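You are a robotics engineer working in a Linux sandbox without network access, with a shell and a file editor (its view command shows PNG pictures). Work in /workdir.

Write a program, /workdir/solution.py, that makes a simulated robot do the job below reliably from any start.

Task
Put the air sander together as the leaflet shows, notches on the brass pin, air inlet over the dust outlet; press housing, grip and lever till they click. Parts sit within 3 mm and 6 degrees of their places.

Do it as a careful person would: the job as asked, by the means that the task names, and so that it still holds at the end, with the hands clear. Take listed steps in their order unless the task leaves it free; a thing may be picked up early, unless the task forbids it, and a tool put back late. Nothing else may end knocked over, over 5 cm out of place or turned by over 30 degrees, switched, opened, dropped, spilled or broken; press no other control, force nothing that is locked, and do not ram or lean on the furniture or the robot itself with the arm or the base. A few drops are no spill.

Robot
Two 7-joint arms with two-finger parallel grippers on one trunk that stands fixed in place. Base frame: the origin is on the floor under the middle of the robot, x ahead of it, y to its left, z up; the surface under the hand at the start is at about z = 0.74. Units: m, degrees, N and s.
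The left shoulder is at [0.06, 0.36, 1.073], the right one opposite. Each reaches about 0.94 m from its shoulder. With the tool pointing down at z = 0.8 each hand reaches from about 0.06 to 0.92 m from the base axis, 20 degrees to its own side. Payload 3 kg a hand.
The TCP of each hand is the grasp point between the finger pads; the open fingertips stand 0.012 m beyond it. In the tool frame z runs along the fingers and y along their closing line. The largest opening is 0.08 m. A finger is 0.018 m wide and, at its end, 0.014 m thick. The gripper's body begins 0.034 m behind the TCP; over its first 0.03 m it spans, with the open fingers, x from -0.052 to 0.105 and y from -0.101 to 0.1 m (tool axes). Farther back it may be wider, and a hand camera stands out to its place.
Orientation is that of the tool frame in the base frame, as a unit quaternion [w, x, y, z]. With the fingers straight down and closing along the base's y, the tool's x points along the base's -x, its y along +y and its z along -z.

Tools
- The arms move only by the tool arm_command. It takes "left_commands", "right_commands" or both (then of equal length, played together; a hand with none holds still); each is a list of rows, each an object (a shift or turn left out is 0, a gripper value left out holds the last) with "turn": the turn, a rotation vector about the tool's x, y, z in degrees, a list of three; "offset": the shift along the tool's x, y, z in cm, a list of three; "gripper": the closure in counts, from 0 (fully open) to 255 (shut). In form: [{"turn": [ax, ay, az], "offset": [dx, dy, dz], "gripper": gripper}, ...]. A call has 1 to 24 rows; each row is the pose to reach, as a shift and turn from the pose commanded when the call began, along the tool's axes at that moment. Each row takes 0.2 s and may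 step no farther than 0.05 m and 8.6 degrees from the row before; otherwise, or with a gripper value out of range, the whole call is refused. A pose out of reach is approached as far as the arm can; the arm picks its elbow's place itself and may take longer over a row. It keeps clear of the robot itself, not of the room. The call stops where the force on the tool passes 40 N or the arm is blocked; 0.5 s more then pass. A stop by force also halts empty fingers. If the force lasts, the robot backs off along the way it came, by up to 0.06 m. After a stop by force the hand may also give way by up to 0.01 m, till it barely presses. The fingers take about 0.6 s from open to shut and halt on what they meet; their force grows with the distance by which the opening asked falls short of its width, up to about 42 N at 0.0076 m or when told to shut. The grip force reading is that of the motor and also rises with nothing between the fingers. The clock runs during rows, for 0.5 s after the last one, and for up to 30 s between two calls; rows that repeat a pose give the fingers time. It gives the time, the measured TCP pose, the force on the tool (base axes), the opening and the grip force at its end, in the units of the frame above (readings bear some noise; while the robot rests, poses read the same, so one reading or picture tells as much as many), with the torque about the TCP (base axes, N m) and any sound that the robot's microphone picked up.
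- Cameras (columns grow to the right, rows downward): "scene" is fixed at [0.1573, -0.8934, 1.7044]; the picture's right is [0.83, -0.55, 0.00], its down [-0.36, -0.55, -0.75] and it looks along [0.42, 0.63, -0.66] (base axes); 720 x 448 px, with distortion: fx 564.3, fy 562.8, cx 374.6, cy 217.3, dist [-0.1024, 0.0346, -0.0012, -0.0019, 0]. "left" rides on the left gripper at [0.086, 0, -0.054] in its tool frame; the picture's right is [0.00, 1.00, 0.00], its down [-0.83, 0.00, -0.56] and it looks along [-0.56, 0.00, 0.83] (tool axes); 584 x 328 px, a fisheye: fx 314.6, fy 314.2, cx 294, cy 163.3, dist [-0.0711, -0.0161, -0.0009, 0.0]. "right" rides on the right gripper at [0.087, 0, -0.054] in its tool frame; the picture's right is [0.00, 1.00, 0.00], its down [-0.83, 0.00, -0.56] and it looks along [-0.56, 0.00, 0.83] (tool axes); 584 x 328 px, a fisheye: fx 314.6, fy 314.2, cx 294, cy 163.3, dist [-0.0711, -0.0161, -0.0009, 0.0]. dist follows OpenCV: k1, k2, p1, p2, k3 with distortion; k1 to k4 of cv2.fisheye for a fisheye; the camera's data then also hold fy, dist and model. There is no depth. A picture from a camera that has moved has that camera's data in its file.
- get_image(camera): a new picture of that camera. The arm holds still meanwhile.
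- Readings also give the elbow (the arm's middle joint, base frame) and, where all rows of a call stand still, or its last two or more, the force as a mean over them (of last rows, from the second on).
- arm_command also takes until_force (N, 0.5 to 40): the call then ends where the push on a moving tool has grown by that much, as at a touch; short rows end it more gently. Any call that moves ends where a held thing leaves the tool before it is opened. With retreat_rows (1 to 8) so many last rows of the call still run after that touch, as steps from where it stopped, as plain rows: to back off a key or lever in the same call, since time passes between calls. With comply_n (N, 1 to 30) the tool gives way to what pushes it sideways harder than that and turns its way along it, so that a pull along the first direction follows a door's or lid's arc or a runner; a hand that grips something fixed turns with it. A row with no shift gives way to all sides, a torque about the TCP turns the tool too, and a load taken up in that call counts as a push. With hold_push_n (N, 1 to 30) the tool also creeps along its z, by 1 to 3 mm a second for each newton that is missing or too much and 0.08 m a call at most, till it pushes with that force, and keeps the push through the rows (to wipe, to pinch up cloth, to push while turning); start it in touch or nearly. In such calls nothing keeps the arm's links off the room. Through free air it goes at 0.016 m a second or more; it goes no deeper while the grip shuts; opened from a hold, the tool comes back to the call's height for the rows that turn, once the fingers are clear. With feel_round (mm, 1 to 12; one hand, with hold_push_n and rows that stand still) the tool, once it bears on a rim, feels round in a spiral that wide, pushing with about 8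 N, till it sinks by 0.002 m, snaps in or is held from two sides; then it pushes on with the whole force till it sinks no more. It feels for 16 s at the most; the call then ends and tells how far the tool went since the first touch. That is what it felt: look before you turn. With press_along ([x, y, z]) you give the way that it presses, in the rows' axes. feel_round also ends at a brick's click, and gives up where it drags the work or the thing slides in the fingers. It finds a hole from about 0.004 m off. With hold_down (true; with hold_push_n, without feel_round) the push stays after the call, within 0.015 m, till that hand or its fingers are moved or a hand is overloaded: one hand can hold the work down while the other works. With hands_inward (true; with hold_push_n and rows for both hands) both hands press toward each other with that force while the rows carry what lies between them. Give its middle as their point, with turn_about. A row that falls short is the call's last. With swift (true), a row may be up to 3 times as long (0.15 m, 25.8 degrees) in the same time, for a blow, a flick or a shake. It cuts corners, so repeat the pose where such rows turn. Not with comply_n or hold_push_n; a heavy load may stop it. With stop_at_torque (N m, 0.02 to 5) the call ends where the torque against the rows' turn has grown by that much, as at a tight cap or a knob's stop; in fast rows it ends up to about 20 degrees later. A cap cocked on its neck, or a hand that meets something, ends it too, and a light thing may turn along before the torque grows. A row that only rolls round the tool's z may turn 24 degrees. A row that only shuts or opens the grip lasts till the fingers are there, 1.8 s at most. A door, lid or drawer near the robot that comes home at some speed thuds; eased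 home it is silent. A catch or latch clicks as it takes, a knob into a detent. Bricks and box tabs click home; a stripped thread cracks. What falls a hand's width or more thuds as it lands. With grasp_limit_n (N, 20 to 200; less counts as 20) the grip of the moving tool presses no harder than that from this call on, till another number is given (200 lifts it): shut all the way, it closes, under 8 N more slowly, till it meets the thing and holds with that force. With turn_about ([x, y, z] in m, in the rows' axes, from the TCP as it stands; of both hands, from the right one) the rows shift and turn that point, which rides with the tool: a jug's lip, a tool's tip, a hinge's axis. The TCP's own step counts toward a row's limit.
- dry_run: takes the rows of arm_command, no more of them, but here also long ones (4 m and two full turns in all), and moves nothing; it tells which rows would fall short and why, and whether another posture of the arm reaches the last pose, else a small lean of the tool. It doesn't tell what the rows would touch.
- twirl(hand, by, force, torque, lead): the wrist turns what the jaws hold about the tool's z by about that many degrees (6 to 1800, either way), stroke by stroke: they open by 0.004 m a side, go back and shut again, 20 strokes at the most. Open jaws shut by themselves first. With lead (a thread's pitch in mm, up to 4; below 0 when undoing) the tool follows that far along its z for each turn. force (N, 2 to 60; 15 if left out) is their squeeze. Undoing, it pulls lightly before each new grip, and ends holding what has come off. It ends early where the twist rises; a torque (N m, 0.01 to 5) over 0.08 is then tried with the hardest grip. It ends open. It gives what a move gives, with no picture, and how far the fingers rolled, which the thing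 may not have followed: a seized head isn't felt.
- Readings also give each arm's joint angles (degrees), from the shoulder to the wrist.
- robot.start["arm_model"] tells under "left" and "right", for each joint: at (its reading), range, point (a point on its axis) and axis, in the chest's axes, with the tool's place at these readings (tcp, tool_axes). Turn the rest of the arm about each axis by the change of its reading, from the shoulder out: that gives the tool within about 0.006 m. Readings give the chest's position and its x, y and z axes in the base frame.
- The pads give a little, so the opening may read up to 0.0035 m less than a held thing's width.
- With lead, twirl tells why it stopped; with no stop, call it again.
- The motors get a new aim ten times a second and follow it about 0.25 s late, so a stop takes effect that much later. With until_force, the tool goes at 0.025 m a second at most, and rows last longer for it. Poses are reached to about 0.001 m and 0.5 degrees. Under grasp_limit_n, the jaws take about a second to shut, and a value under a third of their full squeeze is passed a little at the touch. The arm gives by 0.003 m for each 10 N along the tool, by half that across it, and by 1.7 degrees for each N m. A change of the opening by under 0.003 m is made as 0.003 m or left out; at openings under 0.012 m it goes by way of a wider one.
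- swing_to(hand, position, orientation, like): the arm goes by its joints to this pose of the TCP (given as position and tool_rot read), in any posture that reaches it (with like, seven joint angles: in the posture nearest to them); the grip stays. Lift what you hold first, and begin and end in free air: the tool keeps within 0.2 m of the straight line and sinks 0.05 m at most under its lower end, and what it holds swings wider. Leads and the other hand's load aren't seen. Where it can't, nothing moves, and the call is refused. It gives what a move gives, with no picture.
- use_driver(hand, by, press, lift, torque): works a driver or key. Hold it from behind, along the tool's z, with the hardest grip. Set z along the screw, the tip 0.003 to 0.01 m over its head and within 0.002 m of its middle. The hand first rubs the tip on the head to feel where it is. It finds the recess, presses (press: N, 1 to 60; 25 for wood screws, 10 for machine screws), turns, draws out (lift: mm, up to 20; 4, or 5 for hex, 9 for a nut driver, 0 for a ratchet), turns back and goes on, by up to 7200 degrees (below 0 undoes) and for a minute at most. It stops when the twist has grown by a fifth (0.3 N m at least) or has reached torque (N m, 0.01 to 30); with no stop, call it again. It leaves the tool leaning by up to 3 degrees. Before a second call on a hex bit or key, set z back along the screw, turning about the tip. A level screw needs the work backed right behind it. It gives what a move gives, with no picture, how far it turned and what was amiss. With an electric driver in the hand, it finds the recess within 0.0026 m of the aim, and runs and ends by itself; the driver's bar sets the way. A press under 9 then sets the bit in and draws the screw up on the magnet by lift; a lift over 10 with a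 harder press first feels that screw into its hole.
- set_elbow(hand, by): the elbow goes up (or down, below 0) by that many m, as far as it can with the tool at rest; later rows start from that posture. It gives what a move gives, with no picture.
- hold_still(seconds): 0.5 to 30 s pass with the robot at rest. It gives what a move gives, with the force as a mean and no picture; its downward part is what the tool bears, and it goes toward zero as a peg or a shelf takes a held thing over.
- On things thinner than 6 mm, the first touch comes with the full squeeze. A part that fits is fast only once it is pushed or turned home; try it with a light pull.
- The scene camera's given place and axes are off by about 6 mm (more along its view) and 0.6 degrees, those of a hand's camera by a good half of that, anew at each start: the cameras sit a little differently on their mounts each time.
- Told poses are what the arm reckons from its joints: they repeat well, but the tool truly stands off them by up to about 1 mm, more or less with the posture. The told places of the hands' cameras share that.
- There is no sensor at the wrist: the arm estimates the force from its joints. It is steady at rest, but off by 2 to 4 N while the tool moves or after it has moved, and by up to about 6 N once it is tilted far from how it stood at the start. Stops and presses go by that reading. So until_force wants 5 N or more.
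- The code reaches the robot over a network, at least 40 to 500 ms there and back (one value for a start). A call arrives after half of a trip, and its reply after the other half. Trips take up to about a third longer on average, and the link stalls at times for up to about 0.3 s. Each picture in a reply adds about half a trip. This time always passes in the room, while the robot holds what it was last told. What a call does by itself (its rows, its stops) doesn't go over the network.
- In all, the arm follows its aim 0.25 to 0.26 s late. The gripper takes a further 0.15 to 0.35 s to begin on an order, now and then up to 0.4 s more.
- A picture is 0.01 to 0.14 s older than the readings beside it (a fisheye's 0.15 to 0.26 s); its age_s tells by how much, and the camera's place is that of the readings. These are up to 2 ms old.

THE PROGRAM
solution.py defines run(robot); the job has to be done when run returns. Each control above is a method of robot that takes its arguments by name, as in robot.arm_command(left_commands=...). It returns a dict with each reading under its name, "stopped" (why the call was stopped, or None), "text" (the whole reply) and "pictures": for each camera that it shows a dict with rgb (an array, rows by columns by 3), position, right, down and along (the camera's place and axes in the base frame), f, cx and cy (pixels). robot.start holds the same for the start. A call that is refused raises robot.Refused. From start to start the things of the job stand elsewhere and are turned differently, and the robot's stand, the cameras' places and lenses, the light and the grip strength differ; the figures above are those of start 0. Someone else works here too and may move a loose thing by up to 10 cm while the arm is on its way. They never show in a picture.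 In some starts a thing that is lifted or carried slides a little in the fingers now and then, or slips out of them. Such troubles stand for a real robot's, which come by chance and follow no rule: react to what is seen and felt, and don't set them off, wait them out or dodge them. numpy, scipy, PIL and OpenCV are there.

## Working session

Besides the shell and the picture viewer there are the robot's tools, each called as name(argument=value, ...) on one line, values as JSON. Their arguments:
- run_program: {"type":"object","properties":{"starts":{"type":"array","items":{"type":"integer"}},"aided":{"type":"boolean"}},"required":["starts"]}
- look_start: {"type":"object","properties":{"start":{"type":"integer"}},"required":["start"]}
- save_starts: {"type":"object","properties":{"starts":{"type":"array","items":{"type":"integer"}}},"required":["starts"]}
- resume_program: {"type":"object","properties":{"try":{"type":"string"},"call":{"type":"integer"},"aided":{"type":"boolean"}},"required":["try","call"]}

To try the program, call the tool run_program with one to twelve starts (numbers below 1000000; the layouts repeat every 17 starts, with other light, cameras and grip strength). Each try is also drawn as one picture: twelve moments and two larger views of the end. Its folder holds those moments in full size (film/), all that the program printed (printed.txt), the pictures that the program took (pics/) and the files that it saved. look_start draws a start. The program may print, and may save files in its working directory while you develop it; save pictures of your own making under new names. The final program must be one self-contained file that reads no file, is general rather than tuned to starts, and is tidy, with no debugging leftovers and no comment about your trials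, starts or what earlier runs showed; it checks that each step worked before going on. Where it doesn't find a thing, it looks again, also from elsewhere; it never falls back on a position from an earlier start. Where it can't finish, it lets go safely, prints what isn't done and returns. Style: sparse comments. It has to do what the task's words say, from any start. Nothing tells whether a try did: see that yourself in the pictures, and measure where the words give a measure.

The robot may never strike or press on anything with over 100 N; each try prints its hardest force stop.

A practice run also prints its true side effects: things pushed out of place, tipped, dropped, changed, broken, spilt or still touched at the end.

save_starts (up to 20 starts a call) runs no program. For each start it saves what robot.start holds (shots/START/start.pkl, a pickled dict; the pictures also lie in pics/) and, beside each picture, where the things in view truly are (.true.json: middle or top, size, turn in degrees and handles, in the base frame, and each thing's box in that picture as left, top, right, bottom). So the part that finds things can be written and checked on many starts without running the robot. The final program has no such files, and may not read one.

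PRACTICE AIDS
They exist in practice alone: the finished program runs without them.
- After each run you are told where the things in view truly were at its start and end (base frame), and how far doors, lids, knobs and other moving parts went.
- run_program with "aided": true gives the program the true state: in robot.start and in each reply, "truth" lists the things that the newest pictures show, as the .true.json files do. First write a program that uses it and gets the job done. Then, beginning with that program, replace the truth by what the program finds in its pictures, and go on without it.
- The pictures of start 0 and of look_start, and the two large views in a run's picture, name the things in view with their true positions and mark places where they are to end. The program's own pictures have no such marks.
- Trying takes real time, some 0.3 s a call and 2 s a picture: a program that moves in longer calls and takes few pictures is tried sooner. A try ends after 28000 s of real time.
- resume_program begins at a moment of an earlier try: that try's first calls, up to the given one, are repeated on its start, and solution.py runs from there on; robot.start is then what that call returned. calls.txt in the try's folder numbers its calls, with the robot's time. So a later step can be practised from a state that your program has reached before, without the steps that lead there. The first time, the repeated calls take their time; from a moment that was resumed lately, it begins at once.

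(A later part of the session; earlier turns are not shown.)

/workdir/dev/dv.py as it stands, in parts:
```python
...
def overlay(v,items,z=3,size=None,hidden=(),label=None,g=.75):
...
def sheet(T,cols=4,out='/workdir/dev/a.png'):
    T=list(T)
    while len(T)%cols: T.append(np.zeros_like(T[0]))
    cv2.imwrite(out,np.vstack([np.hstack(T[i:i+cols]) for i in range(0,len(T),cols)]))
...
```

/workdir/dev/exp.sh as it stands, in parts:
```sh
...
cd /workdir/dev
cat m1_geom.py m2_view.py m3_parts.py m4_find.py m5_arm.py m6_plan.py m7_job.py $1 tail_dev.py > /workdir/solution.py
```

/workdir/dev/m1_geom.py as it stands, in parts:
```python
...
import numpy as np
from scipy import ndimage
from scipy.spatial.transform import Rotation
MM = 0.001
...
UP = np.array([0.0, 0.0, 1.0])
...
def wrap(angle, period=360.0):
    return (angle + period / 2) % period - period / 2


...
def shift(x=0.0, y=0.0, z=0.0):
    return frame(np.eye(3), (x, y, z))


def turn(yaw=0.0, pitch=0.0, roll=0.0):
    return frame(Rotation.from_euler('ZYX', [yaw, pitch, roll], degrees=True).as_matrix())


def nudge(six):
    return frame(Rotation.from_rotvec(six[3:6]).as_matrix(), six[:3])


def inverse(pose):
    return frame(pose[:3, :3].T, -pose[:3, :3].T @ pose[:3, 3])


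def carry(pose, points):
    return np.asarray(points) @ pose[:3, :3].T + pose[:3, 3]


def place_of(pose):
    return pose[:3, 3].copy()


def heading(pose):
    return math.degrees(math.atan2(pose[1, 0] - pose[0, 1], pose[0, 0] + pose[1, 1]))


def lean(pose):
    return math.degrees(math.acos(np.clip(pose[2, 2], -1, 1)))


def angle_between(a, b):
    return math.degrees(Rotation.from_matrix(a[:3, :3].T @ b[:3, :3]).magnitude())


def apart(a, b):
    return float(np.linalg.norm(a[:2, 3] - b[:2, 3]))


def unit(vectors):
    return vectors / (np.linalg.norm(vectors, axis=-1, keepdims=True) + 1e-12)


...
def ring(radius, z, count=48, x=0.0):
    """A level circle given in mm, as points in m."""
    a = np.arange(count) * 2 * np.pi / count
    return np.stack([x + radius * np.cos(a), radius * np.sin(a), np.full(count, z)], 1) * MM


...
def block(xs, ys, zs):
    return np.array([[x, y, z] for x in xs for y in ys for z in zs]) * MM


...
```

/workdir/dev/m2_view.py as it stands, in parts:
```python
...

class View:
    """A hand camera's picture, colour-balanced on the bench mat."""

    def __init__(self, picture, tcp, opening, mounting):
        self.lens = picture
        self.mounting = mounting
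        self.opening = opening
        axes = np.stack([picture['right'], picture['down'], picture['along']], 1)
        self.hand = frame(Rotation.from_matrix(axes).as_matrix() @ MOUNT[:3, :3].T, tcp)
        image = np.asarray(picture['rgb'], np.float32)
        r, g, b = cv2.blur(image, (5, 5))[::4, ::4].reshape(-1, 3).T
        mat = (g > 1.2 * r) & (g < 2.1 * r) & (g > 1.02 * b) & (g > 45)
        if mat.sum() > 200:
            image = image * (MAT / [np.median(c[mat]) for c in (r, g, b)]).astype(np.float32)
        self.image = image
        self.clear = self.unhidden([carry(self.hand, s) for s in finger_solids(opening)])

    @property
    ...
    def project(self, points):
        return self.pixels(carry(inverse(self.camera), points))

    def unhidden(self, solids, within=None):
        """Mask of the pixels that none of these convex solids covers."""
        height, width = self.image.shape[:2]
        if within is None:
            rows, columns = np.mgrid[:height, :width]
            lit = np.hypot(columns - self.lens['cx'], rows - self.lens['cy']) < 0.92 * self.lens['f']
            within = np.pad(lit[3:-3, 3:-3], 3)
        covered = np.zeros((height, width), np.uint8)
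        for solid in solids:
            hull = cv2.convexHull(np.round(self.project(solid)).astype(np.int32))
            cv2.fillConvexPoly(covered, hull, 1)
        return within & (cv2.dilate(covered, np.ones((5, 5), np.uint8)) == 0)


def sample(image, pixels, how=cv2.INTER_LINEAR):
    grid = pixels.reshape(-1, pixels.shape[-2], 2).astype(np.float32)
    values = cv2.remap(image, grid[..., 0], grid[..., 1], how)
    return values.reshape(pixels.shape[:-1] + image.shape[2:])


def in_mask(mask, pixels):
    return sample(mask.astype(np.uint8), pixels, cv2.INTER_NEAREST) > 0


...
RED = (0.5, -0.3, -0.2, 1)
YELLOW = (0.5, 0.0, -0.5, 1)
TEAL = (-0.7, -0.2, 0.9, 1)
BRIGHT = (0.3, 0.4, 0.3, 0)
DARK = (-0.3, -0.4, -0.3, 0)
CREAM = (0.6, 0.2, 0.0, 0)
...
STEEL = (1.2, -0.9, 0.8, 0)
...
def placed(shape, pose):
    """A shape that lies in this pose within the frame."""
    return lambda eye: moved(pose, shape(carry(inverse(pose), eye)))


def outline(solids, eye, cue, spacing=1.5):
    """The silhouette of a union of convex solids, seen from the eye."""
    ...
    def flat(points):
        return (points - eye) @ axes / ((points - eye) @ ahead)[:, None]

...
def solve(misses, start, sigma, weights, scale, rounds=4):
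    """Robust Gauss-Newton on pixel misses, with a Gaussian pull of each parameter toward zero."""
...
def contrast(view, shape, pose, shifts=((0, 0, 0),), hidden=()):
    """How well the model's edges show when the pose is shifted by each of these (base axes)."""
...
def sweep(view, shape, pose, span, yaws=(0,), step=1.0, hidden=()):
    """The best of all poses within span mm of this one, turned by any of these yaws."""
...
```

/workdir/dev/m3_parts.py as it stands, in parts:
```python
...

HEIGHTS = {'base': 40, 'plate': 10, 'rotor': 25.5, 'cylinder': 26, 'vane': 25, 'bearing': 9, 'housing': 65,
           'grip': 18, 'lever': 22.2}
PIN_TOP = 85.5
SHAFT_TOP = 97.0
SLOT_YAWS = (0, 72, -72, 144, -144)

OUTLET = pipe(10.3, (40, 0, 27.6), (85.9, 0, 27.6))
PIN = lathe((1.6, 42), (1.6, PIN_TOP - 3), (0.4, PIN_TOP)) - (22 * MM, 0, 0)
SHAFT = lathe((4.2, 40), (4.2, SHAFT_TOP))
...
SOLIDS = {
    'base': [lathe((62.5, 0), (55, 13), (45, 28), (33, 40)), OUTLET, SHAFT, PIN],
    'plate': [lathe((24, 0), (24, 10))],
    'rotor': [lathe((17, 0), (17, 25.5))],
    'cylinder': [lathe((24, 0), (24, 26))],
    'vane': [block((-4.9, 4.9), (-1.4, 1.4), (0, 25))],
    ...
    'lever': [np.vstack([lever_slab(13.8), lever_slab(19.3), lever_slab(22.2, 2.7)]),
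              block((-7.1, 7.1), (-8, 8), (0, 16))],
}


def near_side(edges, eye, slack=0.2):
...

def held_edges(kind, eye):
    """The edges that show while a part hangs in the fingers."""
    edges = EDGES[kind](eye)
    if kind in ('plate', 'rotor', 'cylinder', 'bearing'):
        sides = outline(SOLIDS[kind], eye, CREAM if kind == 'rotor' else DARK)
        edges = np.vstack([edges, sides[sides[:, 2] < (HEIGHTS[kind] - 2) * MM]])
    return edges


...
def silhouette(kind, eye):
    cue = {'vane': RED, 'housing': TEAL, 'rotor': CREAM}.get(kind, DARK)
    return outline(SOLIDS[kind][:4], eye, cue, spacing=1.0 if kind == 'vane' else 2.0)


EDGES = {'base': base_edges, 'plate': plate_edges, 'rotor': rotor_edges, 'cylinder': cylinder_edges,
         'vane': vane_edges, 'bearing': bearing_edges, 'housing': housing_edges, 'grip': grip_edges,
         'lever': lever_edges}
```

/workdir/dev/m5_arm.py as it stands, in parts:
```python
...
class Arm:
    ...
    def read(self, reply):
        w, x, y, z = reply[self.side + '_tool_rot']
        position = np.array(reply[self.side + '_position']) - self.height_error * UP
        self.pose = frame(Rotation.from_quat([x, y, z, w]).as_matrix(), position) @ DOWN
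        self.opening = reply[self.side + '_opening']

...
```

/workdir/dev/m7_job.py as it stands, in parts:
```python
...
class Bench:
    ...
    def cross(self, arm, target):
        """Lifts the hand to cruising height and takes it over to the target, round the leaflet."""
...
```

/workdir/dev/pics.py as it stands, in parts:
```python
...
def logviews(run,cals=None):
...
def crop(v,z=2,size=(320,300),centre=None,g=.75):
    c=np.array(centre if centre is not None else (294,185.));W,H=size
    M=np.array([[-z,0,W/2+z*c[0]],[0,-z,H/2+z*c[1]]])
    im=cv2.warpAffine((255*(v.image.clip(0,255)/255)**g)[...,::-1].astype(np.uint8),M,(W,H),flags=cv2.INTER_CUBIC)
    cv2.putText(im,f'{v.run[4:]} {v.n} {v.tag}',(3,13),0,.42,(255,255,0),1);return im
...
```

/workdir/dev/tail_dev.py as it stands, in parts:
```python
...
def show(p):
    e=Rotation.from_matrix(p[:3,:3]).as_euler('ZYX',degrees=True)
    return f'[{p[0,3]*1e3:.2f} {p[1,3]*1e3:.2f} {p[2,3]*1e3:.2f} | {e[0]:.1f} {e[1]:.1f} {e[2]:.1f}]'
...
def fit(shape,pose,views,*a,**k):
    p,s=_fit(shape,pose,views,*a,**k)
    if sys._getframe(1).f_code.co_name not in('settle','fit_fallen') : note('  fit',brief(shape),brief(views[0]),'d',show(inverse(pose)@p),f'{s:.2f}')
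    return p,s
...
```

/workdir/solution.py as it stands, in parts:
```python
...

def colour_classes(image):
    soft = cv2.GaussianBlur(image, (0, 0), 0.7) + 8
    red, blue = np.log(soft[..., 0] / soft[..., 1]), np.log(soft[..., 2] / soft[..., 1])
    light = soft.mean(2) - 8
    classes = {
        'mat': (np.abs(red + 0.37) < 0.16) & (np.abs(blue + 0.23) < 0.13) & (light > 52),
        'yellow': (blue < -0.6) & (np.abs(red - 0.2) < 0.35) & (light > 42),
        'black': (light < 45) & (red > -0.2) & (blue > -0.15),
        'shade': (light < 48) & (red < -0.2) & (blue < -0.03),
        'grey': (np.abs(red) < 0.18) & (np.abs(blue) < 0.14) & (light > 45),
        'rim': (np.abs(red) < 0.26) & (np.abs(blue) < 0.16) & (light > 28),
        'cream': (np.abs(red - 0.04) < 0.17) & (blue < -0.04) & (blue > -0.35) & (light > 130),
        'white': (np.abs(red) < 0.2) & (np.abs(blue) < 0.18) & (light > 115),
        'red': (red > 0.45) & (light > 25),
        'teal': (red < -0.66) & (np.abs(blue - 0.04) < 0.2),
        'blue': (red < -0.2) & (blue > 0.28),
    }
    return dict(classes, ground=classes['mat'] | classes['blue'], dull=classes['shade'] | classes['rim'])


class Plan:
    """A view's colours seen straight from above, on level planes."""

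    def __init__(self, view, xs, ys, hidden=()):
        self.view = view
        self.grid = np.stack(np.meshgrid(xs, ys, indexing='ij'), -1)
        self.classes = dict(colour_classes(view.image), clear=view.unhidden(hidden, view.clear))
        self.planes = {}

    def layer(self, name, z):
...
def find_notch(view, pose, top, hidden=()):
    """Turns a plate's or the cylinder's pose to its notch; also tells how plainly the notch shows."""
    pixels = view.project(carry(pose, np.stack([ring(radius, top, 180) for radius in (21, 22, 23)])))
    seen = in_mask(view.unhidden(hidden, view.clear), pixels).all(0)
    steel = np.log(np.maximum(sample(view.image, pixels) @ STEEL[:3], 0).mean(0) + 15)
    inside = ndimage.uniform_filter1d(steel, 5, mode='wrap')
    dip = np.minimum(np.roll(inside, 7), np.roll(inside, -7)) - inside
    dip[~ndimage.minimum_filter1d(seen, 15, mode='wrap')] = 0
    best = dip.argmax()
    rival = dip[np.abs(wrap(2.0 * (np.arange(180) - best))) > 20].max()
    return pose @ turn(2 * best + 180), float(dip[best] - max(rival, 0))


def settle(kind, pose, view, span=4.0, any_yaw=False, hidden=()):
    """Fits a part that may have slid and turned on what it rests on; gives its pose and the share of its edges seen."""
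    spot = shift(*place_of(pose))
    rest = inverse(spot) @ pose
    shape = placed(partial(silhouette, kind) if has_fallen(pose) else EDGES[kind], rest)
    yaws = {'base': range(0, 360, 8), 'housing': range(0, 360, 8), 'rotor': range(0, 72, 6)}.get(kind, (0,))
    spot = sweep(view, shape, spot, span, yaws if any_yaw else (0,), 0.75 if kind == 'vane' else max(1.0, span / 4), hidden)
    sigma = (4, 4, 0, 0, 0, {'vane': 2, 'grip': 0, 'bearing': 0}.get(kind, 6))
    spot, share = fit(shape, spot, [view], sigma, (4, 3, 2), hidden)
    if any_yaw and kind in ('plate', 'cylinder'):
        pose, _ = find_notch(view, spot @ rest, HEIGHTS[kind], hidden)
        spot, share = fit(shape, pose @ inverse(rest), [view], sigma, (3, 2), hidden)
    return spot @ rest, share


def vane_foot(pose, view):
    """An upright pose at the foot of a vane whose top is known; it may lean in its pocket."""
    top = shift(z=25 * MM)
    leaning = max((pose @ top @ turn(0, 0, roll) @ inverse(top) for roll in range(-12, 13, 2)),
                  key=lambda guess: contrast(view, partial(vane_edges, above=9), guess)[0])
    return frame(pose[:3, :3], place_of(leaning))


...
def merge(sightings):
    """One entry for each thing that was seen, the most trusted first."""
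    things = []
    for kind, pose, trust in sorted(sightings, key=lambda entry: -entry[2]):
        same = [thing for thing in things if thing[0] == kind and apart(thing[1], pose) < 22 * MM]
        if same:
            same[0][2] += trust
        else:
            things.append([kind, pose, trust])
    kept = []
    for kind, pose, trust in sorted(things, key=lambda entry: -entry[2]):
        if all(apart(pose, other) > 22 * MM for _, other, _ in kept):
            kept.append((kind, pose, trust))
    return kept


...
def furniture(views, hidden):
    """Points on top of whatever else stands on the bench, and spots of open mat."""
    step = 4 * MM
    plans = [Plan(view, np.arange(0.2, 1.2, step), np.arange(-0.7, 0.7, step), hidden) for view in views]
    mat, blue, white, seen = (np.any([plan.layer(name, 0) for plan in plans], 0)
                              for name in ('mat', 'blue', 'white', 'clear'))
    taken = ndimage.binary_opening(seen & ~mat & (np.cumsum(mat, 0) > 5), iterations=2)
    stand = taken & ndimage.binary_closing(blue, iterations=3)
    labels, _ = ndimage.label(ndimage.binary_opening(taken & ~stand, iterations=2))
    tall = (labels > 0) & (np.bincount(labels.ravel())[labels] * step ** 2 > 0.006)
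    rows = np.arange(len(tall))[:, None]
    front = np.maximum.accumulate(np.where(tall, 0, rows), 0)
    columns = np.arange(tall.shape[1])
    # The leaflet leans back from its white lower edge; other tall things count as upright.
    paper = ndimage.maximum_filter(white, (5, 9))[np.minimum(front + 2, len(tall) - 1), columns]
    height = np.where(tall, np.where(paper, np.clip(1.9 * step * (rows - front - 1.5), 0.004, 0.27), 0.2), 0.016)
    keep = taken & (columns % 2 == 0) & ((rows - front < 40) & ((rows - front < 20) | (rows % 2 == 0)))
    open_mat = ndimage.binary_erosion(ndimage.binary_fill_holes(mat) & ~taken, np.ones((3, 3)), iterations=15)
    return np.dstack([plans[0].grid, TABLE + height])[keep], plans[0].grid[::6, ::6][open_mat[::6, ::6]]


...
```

```bash
cd /workdir/dev; mkdir -p old2; cp m*.py tail_dev.py old2/; python3 - <<'E'
import re
s=open('m2_view.py').read()
s=s.replace("TEAL = (-0.7, -0.2, 0.9, 1)\n","TEAL = (-0.7, -0.2, 0.9, 1)\nBLUE = (-0.2, -0.8, 1.0, 1)\n")
s=s.replace('''class View:
''','''def colour_classes(image):
    soft = cv2.GaussianBlur(image, (0, 0), 0.7) + 8
    red, blue = np.log(soft[..., 0] / soft[..., 1]), np.log(soft[..., 2] / soft[..., 1])
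    light = soft.mean(2) - 8
    classes = {
        'mat': (np.abs(red + 0.37) < 0.16) & (np.abs(blue + 0.23) < 0.13) & (light > 52),
        'yellow': (blue < -0.6) & (np.abs(red - 0.2) < 0.35) & (light > 42),
        'black': (light < 45) & (red > -0.2) & (blue > -0.15),
        'shade': (light < 48) & (red < -0.2) & (blue < -0.03),
        'grey': (np.abs(red) < 0.18) & (np.abs(blue) < 0.14) & (light > 45),
        'rim': (np.abs(red) < 0.26) & (np.abs(blue) < 0.16) & (light > 28),
        'cream': (np.abs(red - 0.04) < 0.17) & (blue < -0.04) & (blue > -0.35) & (light > 130),
        'white': (np.abs(red) < 0.2) & (np.abs(blue) < 0.18) & (light > 115),
        'wood': (np.abs(red - 0.25) < 0.17) & (np.abs(blue + 0.38) < 0.2) & (light > 50),
        'red': (red > 0.45) & (light > 25),
        'teal': (red < -0.66) & (np.abs(blue - 0.04) < 0.2),
        'blue': (red < -0.2) & (blue > 0.28),
    }
    return dict(classes, ground=classes['mat'] | classes['blue'], dull=classes['shade'] | classes['rim'])


class View:
''')
s=s.replace('''        self.image = image
''','''        self.image = image
        self.colours = colour_classes(image)
''')
s=s.replace('''        return within & (cv2.dilate(covered, np.ones((5, 5), np.uint8)) == 0)
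''','''        return within & (cv2.dilate(covered, np.ones((5, 5), np.uint8)) == 0)

    def share(self, colour, points, hidden=()):
        """The share of these points that show a colour; not a number where most of them are out of sight."""
        pixels = self.project(points)
        seen = in_mask(self.unhidden(hidden, self.clear), pixels)
        return in_mask(self.colours[colour], pixels)[seen].mean() if seen.mean() > 0.6 else math.nan
''')
open('m2_view.py','w').write(s)

s=open('m3_parts.py').read()
s=s.replace("""           'grip': 18, 'lever': 22.2}""","""           'grip': 18, 'lever': 22.2, 'stand': 14.7}""")
s=s.replace("""SLOT_YAWS = (0, 72, -72, 144, -144)
""","""SLOT_YAWS = (0, 72, -72, 144, -144)
POCKET_XS = (0, -40, 40, -80, 80)
POCKETS = [shift(x * MM, 0, 6.3 * MM) for x in POCKET_XS]
""")
s=s.replace("""              block((-7.1, 7.1), (-8, 8), (0, 16))],
""","""              block((-7.1, 7.1), (-8, 8), (0, 16))],
    'stand': [block(np.linspace(-101, 101, 41), np.linspace(-23.5, 23.5, 9), (0, 6)),
              *(block(x + np.linspace(-9.5, 9.5, 5), (-6, 0, 6), (6, 10, 14.7)) for x in POCKET_XS)],
""")
s=s.replace('''def held_edges(kind, eye):''','''def stand_edges(eye):
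    return outline(SOLIDS['stand'][:1], eye, BLUE, spacing=3)


def held_edges(kind, eye):''')
s=s.replace("""    cue = {'vane': RED, 'housing': TEAL, 'rotor': CREAM}.get(kind, DARK)""","""    cue = {'vane': RED, 'lever': RED, 'housing': TEAL, 'rotor': CREAM}.get(kind, DARK)""")
s=s.replace("""'lever': lever_edges}""","""'lever': lever_edges, 'stand': stand_edges}""")
open('m3_parts.py','w').write(s)
E
cat > m4_find.py <<'E'


# ---------------------------------------------------------------- finding things on the bench

TABLE = 0.74
CELL = 2 * MM
COUNTS = {'base': 1, 'plate': 2, 'rotor': 1, 'cylinder': 1, 'vane': 5, 'bearing': 1, 'housing': 1, 'grip': 1, 'lever': 1}
RESTING = {'lever': shift(z=2.2 * MM) @ turn(0, -14)}
COLOURS = {'plate': 'grey', 'rotor': 'cream', 'cylinder': 'dull', 'vane': 'red', 'bearing': 'red', 'housing': 'teal',
           'grip': 'black', 'lever': 'red'}

# Colour, inner and outer radius, height, and the least share of that ring that shows the colour.
TEMPLATES = {
    'base': [('yellow', 55, 63, 7, 0.25), ('black', 36, 50, 25, 0.5), ('mat', 68, 78, 0, 0.3)],
    'plate': [('grey', 12, 22, 9, 0.7), ('mat', 31, 37, 7, 0.45)],
    'rotor': [('cream', 6, 16, 25, 0.4), ('mat', 24, 30, 25, 0.4)],
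    'cylinder': [('shade', 0, 17, 25, 0.5), ('rim', 20, 24, 25, 0.2), ('mat', 31, 37, 25, 0.4)],
    'bearing': [('red', 6, 11, 9, 0.25), ('mat', 18, 25, 7, 0.55)],
    'housing': [('teal', 0, 23, 65, 0.75), ('teal', 0, 28, 50, 0.7), ('teal', 0, 27, 7, 0.6), ('mat', 36, 44, 25, 0.25)],
    'grip': [('black', 0, 28, 15, 0.75), ('mat', 36, 42, 9, 0.45)],
    'lever': [('red', 0, 11, 15, 0.7), ('mat', 42, 50, 9, 0.4)],
}
STAND_TEMPLATE = [('blue', 0, 20, 7, 0.6), ('mat', 34, 42, 7, 0.15)]

# Patches of colour that hint at a part which lies in some other way.
HINTS = {
    'plate': [('grey', 0, 18, 9, 0.55), ('ground', 30, 40, 9, 0.25)],
    'rotor': [('cream', 0, 10, 15, 0.5), ('ground', 26, 34, 15, 0.25)],
    'cylinder': [('dull', 0, 14, 25, 0.7), ('ground', 32, 40, 25, 0.25)],
    'vane': [('red', 0, 4, 7, 0.3), ('plain', 20, 28, 7, 0.65)],
    'bearing': [('red', 0, 11, 9, 0.1), ('plain', 20, 28, 7, 0.65)],
    'housing': [('teal', 0, 24, 25, 0.7), ('ground', 45, 55, 25, 0.2)],
    'grip': [('black', 0, 20, 9, 0.75), ('ground', 36, 44, 9, 0.25)],
    'lever': [('red', 0, 8, 9, 0.6), ('plain', 42, 50, 9, 0.65)],
}


class Plan:
    """A view's colours seen straight from above, on level planes."""

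    def __init__(self, view, xs, ys, hidden=()):
        self.view = view
        self.grid = np.stack(np.meshgrid(xs, ys, indexing='ij'), -1)
        self.classes = dict(view.colours, clear=view.unhidden(hidden, view.clear))
        self.planes = {}

    def layer(self, name, z):
        if z not in self.planes:
            self.planes[z] = self.view.project(np.dstack([self.grid, np.full(self.grid.shape[:2], TABLE + z * MM)]))
        return in_mask(self.classes[name] & self.classes['clear'], self.planes[z])

    def share(self, name, inner, outer, z):
        steps = np.arange(-(outer // 2), outer // 2 + 1) * CELL / MM
        radius = np.hypot(steps[:, None], steps)
        kernel = ((radius >= inner) & (radius <= outer)).astype(np.float32)
        hits, seen = (cv2.filter2D(self.layer(n, z).astype(np.float32), -1, kernel / kernel.sum(),
                                   borderType=cv2.BORDER_CONSTANT) for n in (name, 'clear'))
        return hits / np.maximum(seen, 0.7)

    def peaks(self, template):
        shares = [self.share(*row[:4]) for row in template]
        score = np.mean(shares, 0) * np.all([s >= row[4] for s, row in zip(shares, template)], 0)
        found = []
        while score.max() > 0 and len(found) < 8:
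            at = np.unravel_index(score.argmax(), score.shape)
            found.append(self.grid[at])
            score[np.linalg.norm(self.grid - self.grid[at], axis=2) < 28 * MM] = 0
        return found

    def blob(self, name, z, near):
        """Middle, heading and length (mm) of the patch of this colour that is nearest to a point."""
        labels, _ = ndimage.label(ndimage.binary_closing(self.layer(name, z), iterations=2))
        distance = np.where(labels > 0, np.linalg.norm(self.grid - near, axis=2), np.inf)
        points = self.grid[labels == labels.flat[distance.argmin()]]
        middle, (length, width), yaw = cv2.minAreaRect((points / MM).astype(np.float32))
        return np.array(middle) * MM, yaw + 90 * (width > length), max(length, width)


def on_table(kind, xy, yaw=0.0):
    return shift(*xy, TABLE) @ turn(yaw) @ RESTING.get(kind, np.eye(4))


def askew(kind, pose):
    return lean(pose @ inverse(RESTING.get(kind, np.eye(4)))) > 8


def solids_of(kind, pose):
    return [carry(pose, solid) for solid in SOLIDS[kind]]


def middle_of(kind):
    return shift(-27 * MM, 0, 16 * MM) if kind == 'lever' else shift(z=HEIGHTS[kind] / 2 * MM)


def lowest(kind, pose):
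    return min(solid[:, 2].min() for solid in solids_of(kind, pose))


def plan_of(view, hidden=()):
    eye = place_of(view.camera)
    middle = eye[:2] + 0.6 * (eye[2] - TABLE) * view.hand[:2, 0]
    span = np.arange(-1, 1, CELL / (0.1 + eye[2] - TABLE)) * (0.1 + eye[2] - TABLE)
    return Plan(view, middle[0] + span, middle[1] + span, hidden)


def trust_in(view, pose, share):
    return share * min(1.0, 0.3 / np.linalg.norm(place_of(pose) - place_of(view.camera))) ** 2


def find_notch(view, pose, top, hidden=()):
    """Turns a plate's or the cylinder's pose to its notch; also tells how plainly the notch shows."""
    pixels = view.project(carry(pose, np.stack([ring(radius, top, 180) for radius in (21, 22, 23)])))
    seen = in_mask(view.unhidden(hidden, view.clear), pixels).all(0)
    steel = np.log(np.maximum(sample(view.image, pixels) @ STEEL[:3], 0).mean(0) + 15)
    inside = ndimage.uniform_filter1d(steel, 5, mode='wrap')
    dip = np.minimum(np.roll(inside, 7), np.roll(inside, -7)) - inside
    dip[~ndimage.minimum_filter1d(seen, 15, mode='wrap')] = 0
    best = dip.argmax()
    rival = dip[np.abs(wrap(2.0 * (np.arange(180) - best))) > 20].max()
    return pose @ turn(2 * best + 180), float(dip[best] - max(rival, 0))


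def settle(kind, pose, view, span=4.0, any_yaw=False, hidden=()):
    """Fits a part that may have slid and turned on what it rests on; gives its pose and the share of its edges seen."""
    spot = shift(*place_of(pose))
    rest = inverse(spot) @ pose
    shape = placed(partial(silhouette, kind) if askew(kind, pose) else EDGES[kind], rest)
    yaws = {'base': range(0, 360, 8), 'housing': range(0, 360, 8), 'rotor': range(0, 72, 6)}.get(kind, (0,))
    spot = sweep(view, shape, spot, span, yaws if any_yaw else (0,), 0.75 if kind == 'vane' else max(1.0, span / 4), hidden)
    sigma = (4, 4, 0, 0, 0, {'vane': 2, 'grip': 0, 'bearing': 0}.get(kind, 6))
    spot, share = fit(shape, spot, [view], sigma, (4, 3, 2), hidden)
    if any_yaw and kind in ('plate', 'cylinder'):
        pose, _ = find_notch(view, spot @ rest, HEIGHTS[kind], hidden)
        spot, share = fit(shape, pose @ inverse(rest), [view], sigma, (3, 2), hidden)
    return spot @ rest, share


def vane_foot(pose, view):
    """An upright pose at the foot of a vane whose top is known; it may lean in its pocket."""
    top = shift(z=25 * MM)
    leaning = max((pose @ top @ turn(0, 0, roll) @ inverse(top) for roll in range(-12, 13, 2)),
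                  key=lambda guess: contrast(view, partial(vane_edges, above=9), guess)[0])
    return frame(pose[:3, :3], place_of(leaning))


def detect(view, kinds=tuple(TEMPLATES), hidden=()):
    """All parts in a view that rest the right way up on the mat, as (kind, pose, trust)."""
    plan, found = plan_of(view, hidden), []
    for kind in kinds:
        for xy in plan.peaks(TEMPLATES[kind]):
            guesses = [on_table(kind, xy)]
            if kind == 'lever':
                xy, yaw, _ = plan.blob('red', 9, xy)
                guesses = [on_table(kind, xy, yaw + flip) @ shift(29 * MM, 0, -7 * MM) for flip in (0, 180)]
                guesses = [on_table(kind, guess[:2, 3], heading(guess)) for guess in guesses]
            fits = [settle(kind, guess, view, 8 if kind == 'lever' else 4, True, hidden) for guess in guesses]
            pose, share = max(fits, key=lambda entry: entry[1] + contrast(view, EDGES[kind], entry[0])[0])
            if share > 0.55:
                found.append((kind, pose, trust_in(view, pose, share)))
    return found


def find_stand(view, known=None, hidden=()):
    """The vane stand's pose and the trust in it; one of its ends has to show unless it is where it was known to be."""
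    guesses = [] if known is None else [known]
    plan = plan_of(view)
    for xy in plan.peaks(STAND_TEMPLATE)[:1]:
        xy, yaw, length = plan.blob('blue', 7, xy)
        yaw = yaw if known is None else heading(known) + wrap(yaw - heading(known), 180)
        guesses += [on_table('stand', xy, yaw) @ shift(end * (200 - length) / 2 * MM) for end in (-1, 1)]
    best = (None, 0.0)
    for guess in guesses:
        pose, share = fit(stand_edges, guess, [view], (5, 5, 0, 0, 0, 3), (10, 6, 3, 2), hidden)
        ends = [view.share('blue', carry(pose, block((x,), range(-18, 19, 4), (6,))), hidden) for x in (-95, 95, -110, 110)]
        ended = (ends[0] > 0.7 and ends[2] < 0.3) or (ends[1] > 0.7 and ends[3] < 0.3)
        if share > 0.7 and ended and not any(end < 0.3 for end in ends[:2]) and trust_in(view, pose, share) > best[1] + 0.03:
            best = (pose, trust_in(view, pose, share))
    return best


def pocket_fill(view, pocket, hidden=()):
    """How much of a vane shows above a pocket, from 0 to 1; not a number where it is out of sight."""
    points = block((-2.5, 0, 2.5), (0,), (12, 15, 19, 23))
    return np.max([view.share('red', carry(pocket @ turn(0, 0, roll), points), hidden) for roll in (-7, 0, 7)])


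def in_slot(view, seat, hidden):
    """Whether a vane stands in this slot of the rotor."""
    middle, *flanks = (view.share('red', carry(seat, block(np.linspace(-3, 2.5, 12), (y,), (25,))), hidden)
                       for y in (0, -4.5, 4.5))
    return middle > 0.75 and any(flank < 0.3 for flank in flanks)


def patches(kind, place, views, hidden):
    """The middle of the body of a part's colour that all views show near a place, and its pixels in each view."""
    masks = [ndimage.binary_fill_holes(view.colours[COLOURS[kind]]) & view.unhidden(hidden, view.clear) for view in views]
    grid = np.moveaxis(np.mgrid[-40:41, -40:41, 0:45], 0, -1) * CELL + (*place[:2], TABLE + MM)
    pixels = [view.project(grid) for view in views]
    labels, count = ndimage.label(np.all([in_mask(mask, at) for mask, at in zip(masks, pixels)], 0), np.ones((3, 3, 3)))
    if not count:
        return None, []
    bodies = [labels == label for label in 1 + np.argsort(-np.bincount(labels.ravel())[1:])[:6]]
    enough = ConvexHull(SOLIDS[kind][0]).volume / CELL ** 3
    body = max(bodies, key=lambda body: min(body.sum(), enough)
               / (1 + (np.linalg.norm(grid[body].mean(0) - place) / 0.04) ** 2))
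    found = []
    for mask, at in zip(masks, pixels):
        labels, _ = ndimage.label(mask, np.ones((3, 3)))
        columns, rows = np.round(at[body]).astype(int).T
        found.append(np.argwhere(np.isin(labels, labels[rows, columns]) & mask)[:, ::-1])
    return grid[body].mean(0), found


def level_out(kind, pose):
    """The pose with the axis that is nearest to the vertical set upright, about the part's middle."""
    middle = pose @ middle_of(kind)
    axis = middle[:3, np.abs(middle[2, :3]).argmax()]
    axis = axis * np.sign(axis[2])
    upright = Rotation.from_rotvec(unit(np.cross(axis, UP)) * math.acos(min(1.0, axis[2]))).as_matrix()
    return frame(upright @ middle[:3, :3], place_of(middle)) @ inverse(middle_of(kind))


def locate(kind, place, views, hidden=()):
    """Finds a part near a place however it lies, from two or more views; gives its pose and the share of its edges seen."""
    middle, found = patches(kind, place, views, hidden)
    if middle is None:
        return None, 0.0
    corners = carry(inverse(middle_of(kind)), np.vstack(SOLIDS[kind][:4]))
    ways = ring(1 / MM, 0, 16)[:, :2].T
    extents = np.array([(pixels @ ways).max(0) + 0.4 for pixels in found])

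    def misses(points):
        return np.stack([(view.project(points) @ ways).max(-2) for view in views], -2) - extents

    rotations = Rotation.random(400, random_state=0).as_matrix()
    first = misses(corners @ rotations.transpose(0, 2, 1) + middle)
    starts = rotations[np.argsort(np.abs(first + np.roll(first, 8, 2)).sum((1, 2)))[:16]]
    guesses = []
    for start in (frame(rotation, middle) for rotation in starts):
        def off(x):
            return misses(carry(start @ nudge(x), corners)).ravel()

        x = solve(off, np.zeros(6), [8 * MM] * 3 + [0.4] * 3, 1.0, 4.0, 8)
        guesses.append((np.abs(off(x)).mean(), start @ nudge(x)))
    shape, fits = placed(partial(silhouette, kind), inverse(middle_of(kind))), []
    for _, guess in sorted(guesses, key=lambda entry: entry[0])[:6]:
        pose = fit(shape, guess, views, (2, 2, 2, 6, 6, 6), (5, 3, 2, 2), hidden)[0] @ inverse(middle_of(kind))
        spot = shift(*place_of(pose @ middle_of(kind)))
        level = level_out(kind, pose)
        for candidate, bonus in ((pose, 0), (level, 0.06)):
            rest = inverse(spot) @ candidate
            found, share = fit(placed(partial(silhouette, kind), rest), spot, views, (2, 2, 2, 0, 0, 4), (3, 2, 2), hidden)
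            if lowest(kind, found @ rest) > TABLE - 2.5 * MM and angle_between(pose, candidate) < 12:
                fits.append((share + bonus, found @ rest, share))
    return max(fits, key=lambda entry: entry[0], default=(0, None, 0.0))[1:]


def merge(sightings):
    """One entry for each thing that was seen, the most trusted first."""
    things = []
    for kind, pose, trust in sorted(sightings, key=lambda entry: -entry[2]):
        same = [thing for thing in things if thing[0] == kind and apart(thing[1], pose) < 22 * MM]
        if same:
            same[0][2] += trust
        else:
            things.append([kind, pose, trust])
    kept = []
    for kind, pose, trust in sorted(things, key=lambda entry: -entry[2]):
        if all(apart(pose, other) > 22 * MM for _, other, _ in kept):
            kept.append((kind, pose, trust))
    return kept


def furniture(views, hidden):
    """Points on top of whatever else stands on the bench, and spots of open mat."""
    step = 4 * MM
    plans = [Plan(view, np.arange(0.2, 1.2, step), np.arange(-0.7, 0.7, step), hidden) for view in views]
    mat, blue, white, wood, seen = (np.any([plan.layer(name, 0) for plan in plans], 0)
                                    for name in ('mat', 'blue', 'white', 'wood', 'clear'))
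    taken = ndimage.binary_opening(seen & ~mat & (np.cumsum(mat, 0) > 5), iterations=2)
    labels, count = ndimage.label(ndimage.binary_opening(taken & ~ndimage.binary_closing(blue, iterations=3), iterations=2))
    tall = (labels > 0) & (np.bincount(labels.ravel())[labels] * step ** 2 > 0.006)
    low = (labels > 0) & (ndimage.mean(wood, labels, range(count + 1))[labels] > 0.4)
    rows = np.arange(len(tall))[:, None]
    front = np.maximum.accumulate(np.where(tall, 0, rows), 0)
    columns = np.arange(tall.shape[1])
    # The leaflet leans back from its white lower edge; other tall things count as upright.
    paper = ndimage.maximum_filter(white, (5, 9))[np.minimum(front + 2, len(tall) - 1), columns]
    height = np.where(tall, np.where(paper, np.clip(1.9 * step * (rows - front - 1.5), 0.004, 0.27), 0.2), 0.016)
    keep = (tall | low) & (columns % 2 == 0) & ((rows - front < 40) & ((rows - front < 20) | (rows % 2 == 0)))
    open_mat = ndimage.binary_erosion(ndimage.binary_fill_holes(mat) & ~tall & ~low, np.ones((3, 3)), iterations=15)
    return np.dstack([plans[0].grid, TABLE + height])[keep], plans[0].grid[::6, ::6][open_mat[::6, ::6]]


E
sed -n '/^def calibrate_camera/,$p' old2/m4_find.py >> m4_find.py
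sed -i 's/^from scipy import ndimage$/from scipy import ndimage\nfrom scipy.spatial import ConvexHull/' m1_geom.py
python3 - <<'E'
s=open('/workdir/dev/m2_view.py').read()
s=s.replace("""    return dict(classes, ground=classes['mat'] | classes['blue'], dull=classes['shade'] | classes['rim'])""","""    return dict(classes, ground=classes['mat'] | classes['blue'], dull=classes['shade'] | classes['rim'],
                plain=~classes['white'] & ~classes['wood'])""")
open('/workdir/dev/m2_view.py','w').write(s)
E
cat > l1.py <<'E'
from pics import *
import time
NAME={'vane':'rotor vane','housing':'sander housing','lever':'throttle lever','plate':'end plate','rotor':'slotted rotor','cylinder':'motor cylinder','bearing':'ball bearing','grip':'palm grip'}
T=[]
def test(run,ns,kind='vane',which=0,V={}):
    if run not in V: V.clear();V[run]=logviews(run)
    vs=[V[run][n] for n in ns]
    ts=[t for t in vs[0].truth if t['name']==NAME[kind] and (t['tilt']>20 or kind=='vane' and t['centre'][2]<.756)]
    t=ts[which];t0=time.time()
    hid=solids_of('base',vs[0].base)[:0]
    p,s=locate(kind,np.array(t['centre'])+(.008,-.005,0),vs,hid)
    if p is None: print(run,ns,'none');return
    print(run,ns,show(p@middle_of(kind)),f'{s:.2f} low {lowest(kind,p)*1e3-740:.1f}',t['centre'],t['yaw'],t['tilt'],f'{time.time()-t0:.1f}s')
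    T.extend(overlay(v,[(partial(silhouette,kind),p)],None,(200,200)) for v in vs[:2])
if __name__=='__main__':
    test('017_start6',(367,371));test('017_start6',(383,387))
    test('017_start9',(1281,1285))
    for run,lo,hi in (('017_start15',210,240),('017_start15',330,420),('017_start9',1040,1190),('017_start13',583,700),('017_start11',600,800)):
        print(run,[(n,v.tag[-7:]) for n,v in logviews(run).items() if lo<n<hi and 'inspect' in v.tag])
    sheet(T,8)
E
python3 l1.py
```

```text
017_start6 (367, 371) none
017_start6 (383, 387) [758.54 -81.90 745.66 | 69.1 -90.0 0.0] 0.95 low 0.8 [0.758, -0.082, 0.745] 159.0 90 0.4s
017_start9 (1281, 1285) [433.95 5.95 743.56 | -86.9 90.0 0.0] 0.99 low -1.3 [0.435, 0.006, 0.745] -177.0 90 0.4s
017_start15 [(214, 'inspect'), (218, 'inspect'), (222, 'inspect'), (226, '/search'), (229, 'inspect'), (233, 'inspect'), (237, 'inspect')]
017_start15 [(334, 'inspect'), (339, 'inspect'), (343, 'inspect'), (347, 'inspect'), (352, '/search'), (355, 'inspect'), (359, 'inspect'), (372, 'inspect'), (376, 'inspect'), (388, 'inspect'), (392, 'inspect'), (407, 'inspect'), (411, 'inspect')]
017_start9 [(1100, 'inspect'), (1132, 'inspect'), (1136, 'inspect'), (1140, 'inspect'), (1145, '/search'), (1149, 'inspect'), (1153, 'inspect'), (1185, 'inspect'), (1189, 'inspect')]
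017_start13 [(587, 'inspect'), (591, 'inspect'), (595, '/search'), (598, '/search'), (601, 'inspect'), (632, 'inspect'), (662, 'inspect'), (695, 'inspect')]
017_start11 [(617, 'inspect'), (663, 'inspect'), (667, 'inspect'), (671, 'inspect'), (676, '/search'), (679, '/search'), (683, 'inspect'), (687, 'inspect'), (691, 'inspect'), (696, '/search'), (699, '/search')]/workdir/dev/l1.py:16: UserWarning: Gimbal lock detected. Setting third angle to zero since it is not possible to uniquely determine all angles.
  test('017_start6',(367,371));test('017_start6',(383,387))
/workdir/dev/l1.py:17: UserWarning: Gimbal lock detected. Setting third angle to zero since it is not possible to uniquely determine all angles.
  test('017_start9',(1281,1285))
```

```bash
cd /workdir/dev; cat > l2.py <<'E'
from l1 import *
import warnings;warnings.simplefilter('ignore')
V=logviews('017_start6');vs=[V[367],V[371]]
m,f=patches('vane',np.array([.758,-.082,.745]),vs,());print(m,[len(x) for x in f])
for v in vs: print(v.side,show(v.hand),v.mounting*1e3)
vs=[V[383],V[387]]
m,f=patches('vane',np.array([.758,-.082,.745]),vs,());print(m,[len(x) for x in f])
for v in vs: print(v.side,show(v.hand),v.mounting*1e3)
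for n in (367,371,383,387):
    v=V[n];c=v.project(np.array([[.758,-.082,.745]]))[0];r=np.argwhere(v.colours['red'])[:,::-1];r=r[np.linalg.norm(r-c,axis=1)<30];print(c,r.mean(0))
E
python3 l2.py
```

```text
[ 0.76 -0.08  0.75] [160, 184]
right [733.70 -122.20 879.89 | 60.1 -0.1 0.1] [-0.79 -0.06  2.17  0.47 -6.3  -0.44]
right [779.60 -122.10 880.09 | 120.1 -0.0 0.1] [-0.79 -0.06  2.17  0.47 -6.3  -0.44]
[ 0.76 -0.08  0.75] [171, 189]
right [733.60 -122.70 880.19 | 59.9 -0.3 -0.1] [-0.79 -0.06  2.17  0.47 -6.3  -0.44]
right [779.60 -122.30 880.29 | 119.9 -0.1 -0.1] [-0.79 -0.06  2.17  0.47 -6.3  -0.44]
[295.46 169.03] [295.11 170.73]
[294.83 167.41] [294.33 169.32]
[296.6  168.56] [296.14 168.86]
[295.39 167.27] [294.84 169.62]
```

```bash
cd /workdir/dev; cat > l2.py <<'E'
from l1 import *
import warnings;warnings.simplefilter('ignore')
import inspect as I
src=open('m4_find.py').read();src=src[src.index('def locate('):src.index('def merge(')]
src=src.replace("        spot = shift(*place_of(pose @ middle_of(kind)))\n","        spot = shift(*place_of(pose @ middle_of(kind)));print(round(_,2),show(guess),show(pose@middle_of(kind)),round(lowest(kind,pose)*1e3-740,1))\n")
exec(src)
V=logviews('017_start6');vs=[V[367],V[371]]
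print(locate('vane',np.array([.758,-.082,.745]),vs))
vs=[V[383],V[387]]
print(locate('vane',np.array([.758,-.082,.745]),vs))
sheet([crop(V[n],10,(400,400),(295,169)) for n in (367,371,383,387)],4)
E
python3 l2.py
```

```text
0.67 [758.45 -81.25 746.66 | 51.2 -62.0 -161.0] [758.70 -81.53 746.19 | 64.5 -69.8 -175.7] -2.8
0.67 [758.44 -81.27 746.69 | -125.7 62.3 -16.2] [758.71 -81.55 746.22 | -113.5 69.8 -2.4] -2.7
0.67 [758.44 -81.26 746.67 | -126.8 62.2 162.8] [758.71 -81.55 746.20 | -114.2 69.9 177.0] -2.7
0.67 [758.44 -81.26 746.67 | 51.6 -61.8 -161.3] [758.72 -81.49 746.24 | 64.9 -69.5 -176.1] -2.8
0.67 [758.44 -81.28 746.70 | 55.5 -62.4 -164.9] [758.71 -81.55 746.23 | 67.2 -69.9 -178.3] -2.7
0.68 [758.44 -81.24 746.64 | -131.8 60.9 -22.1] [758.73 -81.44 746.23 | -117.8 69.0 -6.7] -2.9
(None, 0.0)
0.87 [758.01 -81.84 746.22 | 57.4 -70.1 -168.0] [758.47 -82.11 745.81 | 71.4 -77.4 177.7] -1.7
0.87 [758.01 -81.83 746.21 | -124.7 70.0 -14.1] [758.46 -82.11 745.78 | -110.3 77.5 0.6] -1.7
0.88 [758.00 -81.78 746.13 | 54.3 -71.2 15.9] [758.44 -82.17 745.71 | 69.3 -79.1 0.1] -1.5
0.88 [758.00 -81.77 746.12 | -127.5 71.1 162.3] [758.43 -82.16 745.69 | -112.3 79.3 178.3] -1.5
0.88 [758.00 -81.77 746.12 | -128.7 70.8 -18.9] [758.42 -82.14 745.68 | -113.8 79.0 -3.2] -1.5
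0.89 [758.00 -81.75 746.08 | 43.6 -70.0 -153.4] [758.37 -82.07 745.55 | 58.0 -78.7 -168.6] -1.7
(array([[ 0.  , -0.93, -0.36,  0.76],
       [ 0.  ,  0.36, -0.93, -0.07],
       [ 1.  ,  0.  ,  0.  ,  0.75],
       [ 0.  ,  0.  ,  0.  ,  1.  ]]), 0.9473684210526315)
```

```bash
cd /workdir/dev; python3 - <<'E'
s=open('m4_find.py').read()
a=s.index("    shape, fits = placed(partial(silhouette, kind), inverse(middle_of(kind))), []")
b=s.index("def merge(")
s=s[:a]+'''    shape, fits = placed(partial(silhouette, kind), inverse(middle_of(kind))), []
    for _, guess in sorted(guesses, key=lambda entry: entry[0])[:6]:
        free, _ = fit(shape, guess, views, (2, 2, 2, 6, 6, 6), (5, 3, 2, 2), hidden)
        spot = shift(*place_of(free))
        for pose, bonus in ((free, 0), (level_out(free), 0.1)):
            rest = inverse(spot) @ pose @ inverse(middle_of(kind))
            lying = placed(partial(silhouette, kind), rest)
            found, _ = fit(lying, spot, views, (2, 2, 2, 0, 0, 6), (4, 3, 2), hidden)
            share = np.mean([fit(lying, found, [view], (0.5, 0.5, 0, 0, 0, 0), (2, 2), hidden)[1] for view in views])
            if lowest(kind, found @ rest) > TABLE - 4 * MM:
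                fits.append((share + bonus, found @ rest, share))
    return max(fits, key=lambda entry: entry[0], default=(0, None, 0.0))[1:]


'''+s[b:]
a=s.index("def level_out(");b=s.index("def locate(")
s=s[:a]+'''def level_out(pose):
    """The pose with the axis that is nearest to the vertical set upright."""
    axis = pose[:3, np.abs(pose[2, :3]).argmax()]
    axis = axis * np.sign(axis[2])
    upright = Rotation.from_rotvec(unit(np.cross(axis, UP)) * math.acos(min(1.0, axis[2]))).as_matrix()
    return frame(upright @ pose[:3, :3], place_of(pose))


'''+s[b:]
open('m4_find.py','w').write(s)
s=open('l1.py').read()
s=s[:s.index("if __name__")].replace("import time","import time,warnings;warnings.simplefilter('ignore')").replace("{show(p@middle_of(kind))","")+'''if __name__=='__main__':
    test('017_start6',(367,371));test('017_start6',(383,387))
    test('017_start9',(1281,1285));test('017_start9',(1132,1136));test('017_start9',(1136,1140));test('017_start9',(1149,1153),which=1);test('017_start9',(1185,1189),which=1)
    for ns in ((214,218),(218,222),(229,233),(233,237),(334,339),(339,343),(343,347)): test('017_start15',ns)
    test('017_start15',(355,359),which=1);test('017_start15',(372,376),which=1)
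    test('017_start13',(587,591));test('017_start11',(663,667));test('017_start11',(667,671))
    sheet(T,8)
'''
open('l1.py','w').write(s)
E
python3 l1.py
```

```text
017_start6 (367, 371) [758.59 -81.95 745.26 | -110.9 -90.0 0.0] 0.96 low 0.4 [0.758, -0.082, 0.745] 159.0 90 0.5s
017_start6 (383, 387) [758.52 -81.92 745.66 | -110.9 90.0 0.0] 0.94 low 0.8 [0.758, -0.082, 0.745] 159.0 90 0.5s
017_start9 (1281, 1285) [433.96 5.95 743.56 | -86.8 90.0 0.0] 0.99 low -1.3 [0.435, 0.006, 0.745] -177.0 90 0.5s
017_start9 (1132, 1136) [434.67 5.32 743.97 | 93.3 -90.0 0.0] 1.00 low -0.9 [0.435, 0.006, 0.745] -177.0 90 0.5s
017_start9 (1136, 1140) [434.59 5.33 745.78 | -86.4 90.0 0.0] 0.98 low 0.9 [0.435, 0.006, 0.745] -177.0 90 0.5s
017_start9 (1149, 1153) [412.74 76.53 741.91 | -73.2 -0.0 90.0] 0.97 low 0.5 [0.413, 0.077, 0.741] -73.0 90 0.5s
017_start9 (1185, 1189) [392.31 129.35 741.84 | -0.9 0.0 -90.0] 1.00 low 0.4 [0.393, 0.13, 0.741] -1.0 90 0.5s
017_start15 (214, 218) [829.06 -131.52 747.84 | -109.8 -0.0 90.0] 0.89 low 6.4 [0.829, -0.131, 0.747] 71.0 90 0.5s
017_start15 (218, 222) [828.87 -131.65 748.27 | 69.3 0.0 -90.0] 0.90 low 6.9 [0.829, -0.131, 0.747] 71.0 90 0.5s
017_start15 (229, 233) [829.09 -131.33 748.19 | 70.1 0.0 -90.0] 0.93 low 6.8 [0.829, -0.131, 0.747] 71.0 90 0.5s
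017_start15 (233, 237) [829.55 -130.66 747.26 | -109.3 -0.0 90.0] 0.93 low 5.9 [0.829, -0.131, 0.747] 71.0 90 0.5s
017_start15 (334, 339) [829.31 -131.58 748.46 | -109.3 -0.0 90.0] 0.80 low 7.1 [0.829, -0.131, 0.747] 71.0 90 0.6s
017_start15 (339, 343) [828.67 -131.33 748.20 | -109.8 -0.0 90.0] 0.91 low 6.8 [0.829, -0.131, 0.747] 71.0 90 0.5s
017_start15 (343, 347) [828.95 -130.48 747.81 | 70.5 0.0 90.0] 0.91 low 6.4 [0.829, -0.131, 0.747] 71.0 90 0.5s
017_start15 (355, 359) [737.95 -71.24 741.93 | -142.4 -0.0 90.0] 0.95 low 0.5 [0.737, -0.071, 0.741] -144.0 90 0.5s
017_start15 (372, 376) [737.31 -72.11 742.68 | 42.8 14.8 -81.8] 0.99 low -1.6 [0.737, -0.071, 0.741] -144.0 90 0.5s
017_start13 (587, 591) [594.44 -118.26 754.44 | -136.4 6.4 169.4] 0.89 low 1.4 [0.595, -0.117, 0.753] -171.0 0 0.5s
017_start11 (663, 667) [439.00 235.81 744.59 | -81.2 90.0 0.0] 1.00 low -0.3 [0.439, 0.236, 0.745] 9.0 90 0.5s
017_start11 (667, 671) [438.90 236.05 745.17 | 99.3 -90.0 0.0] 0.99 low 0.3 [0.439, 0.236, 0.745] 9.0 90 0.6s
```

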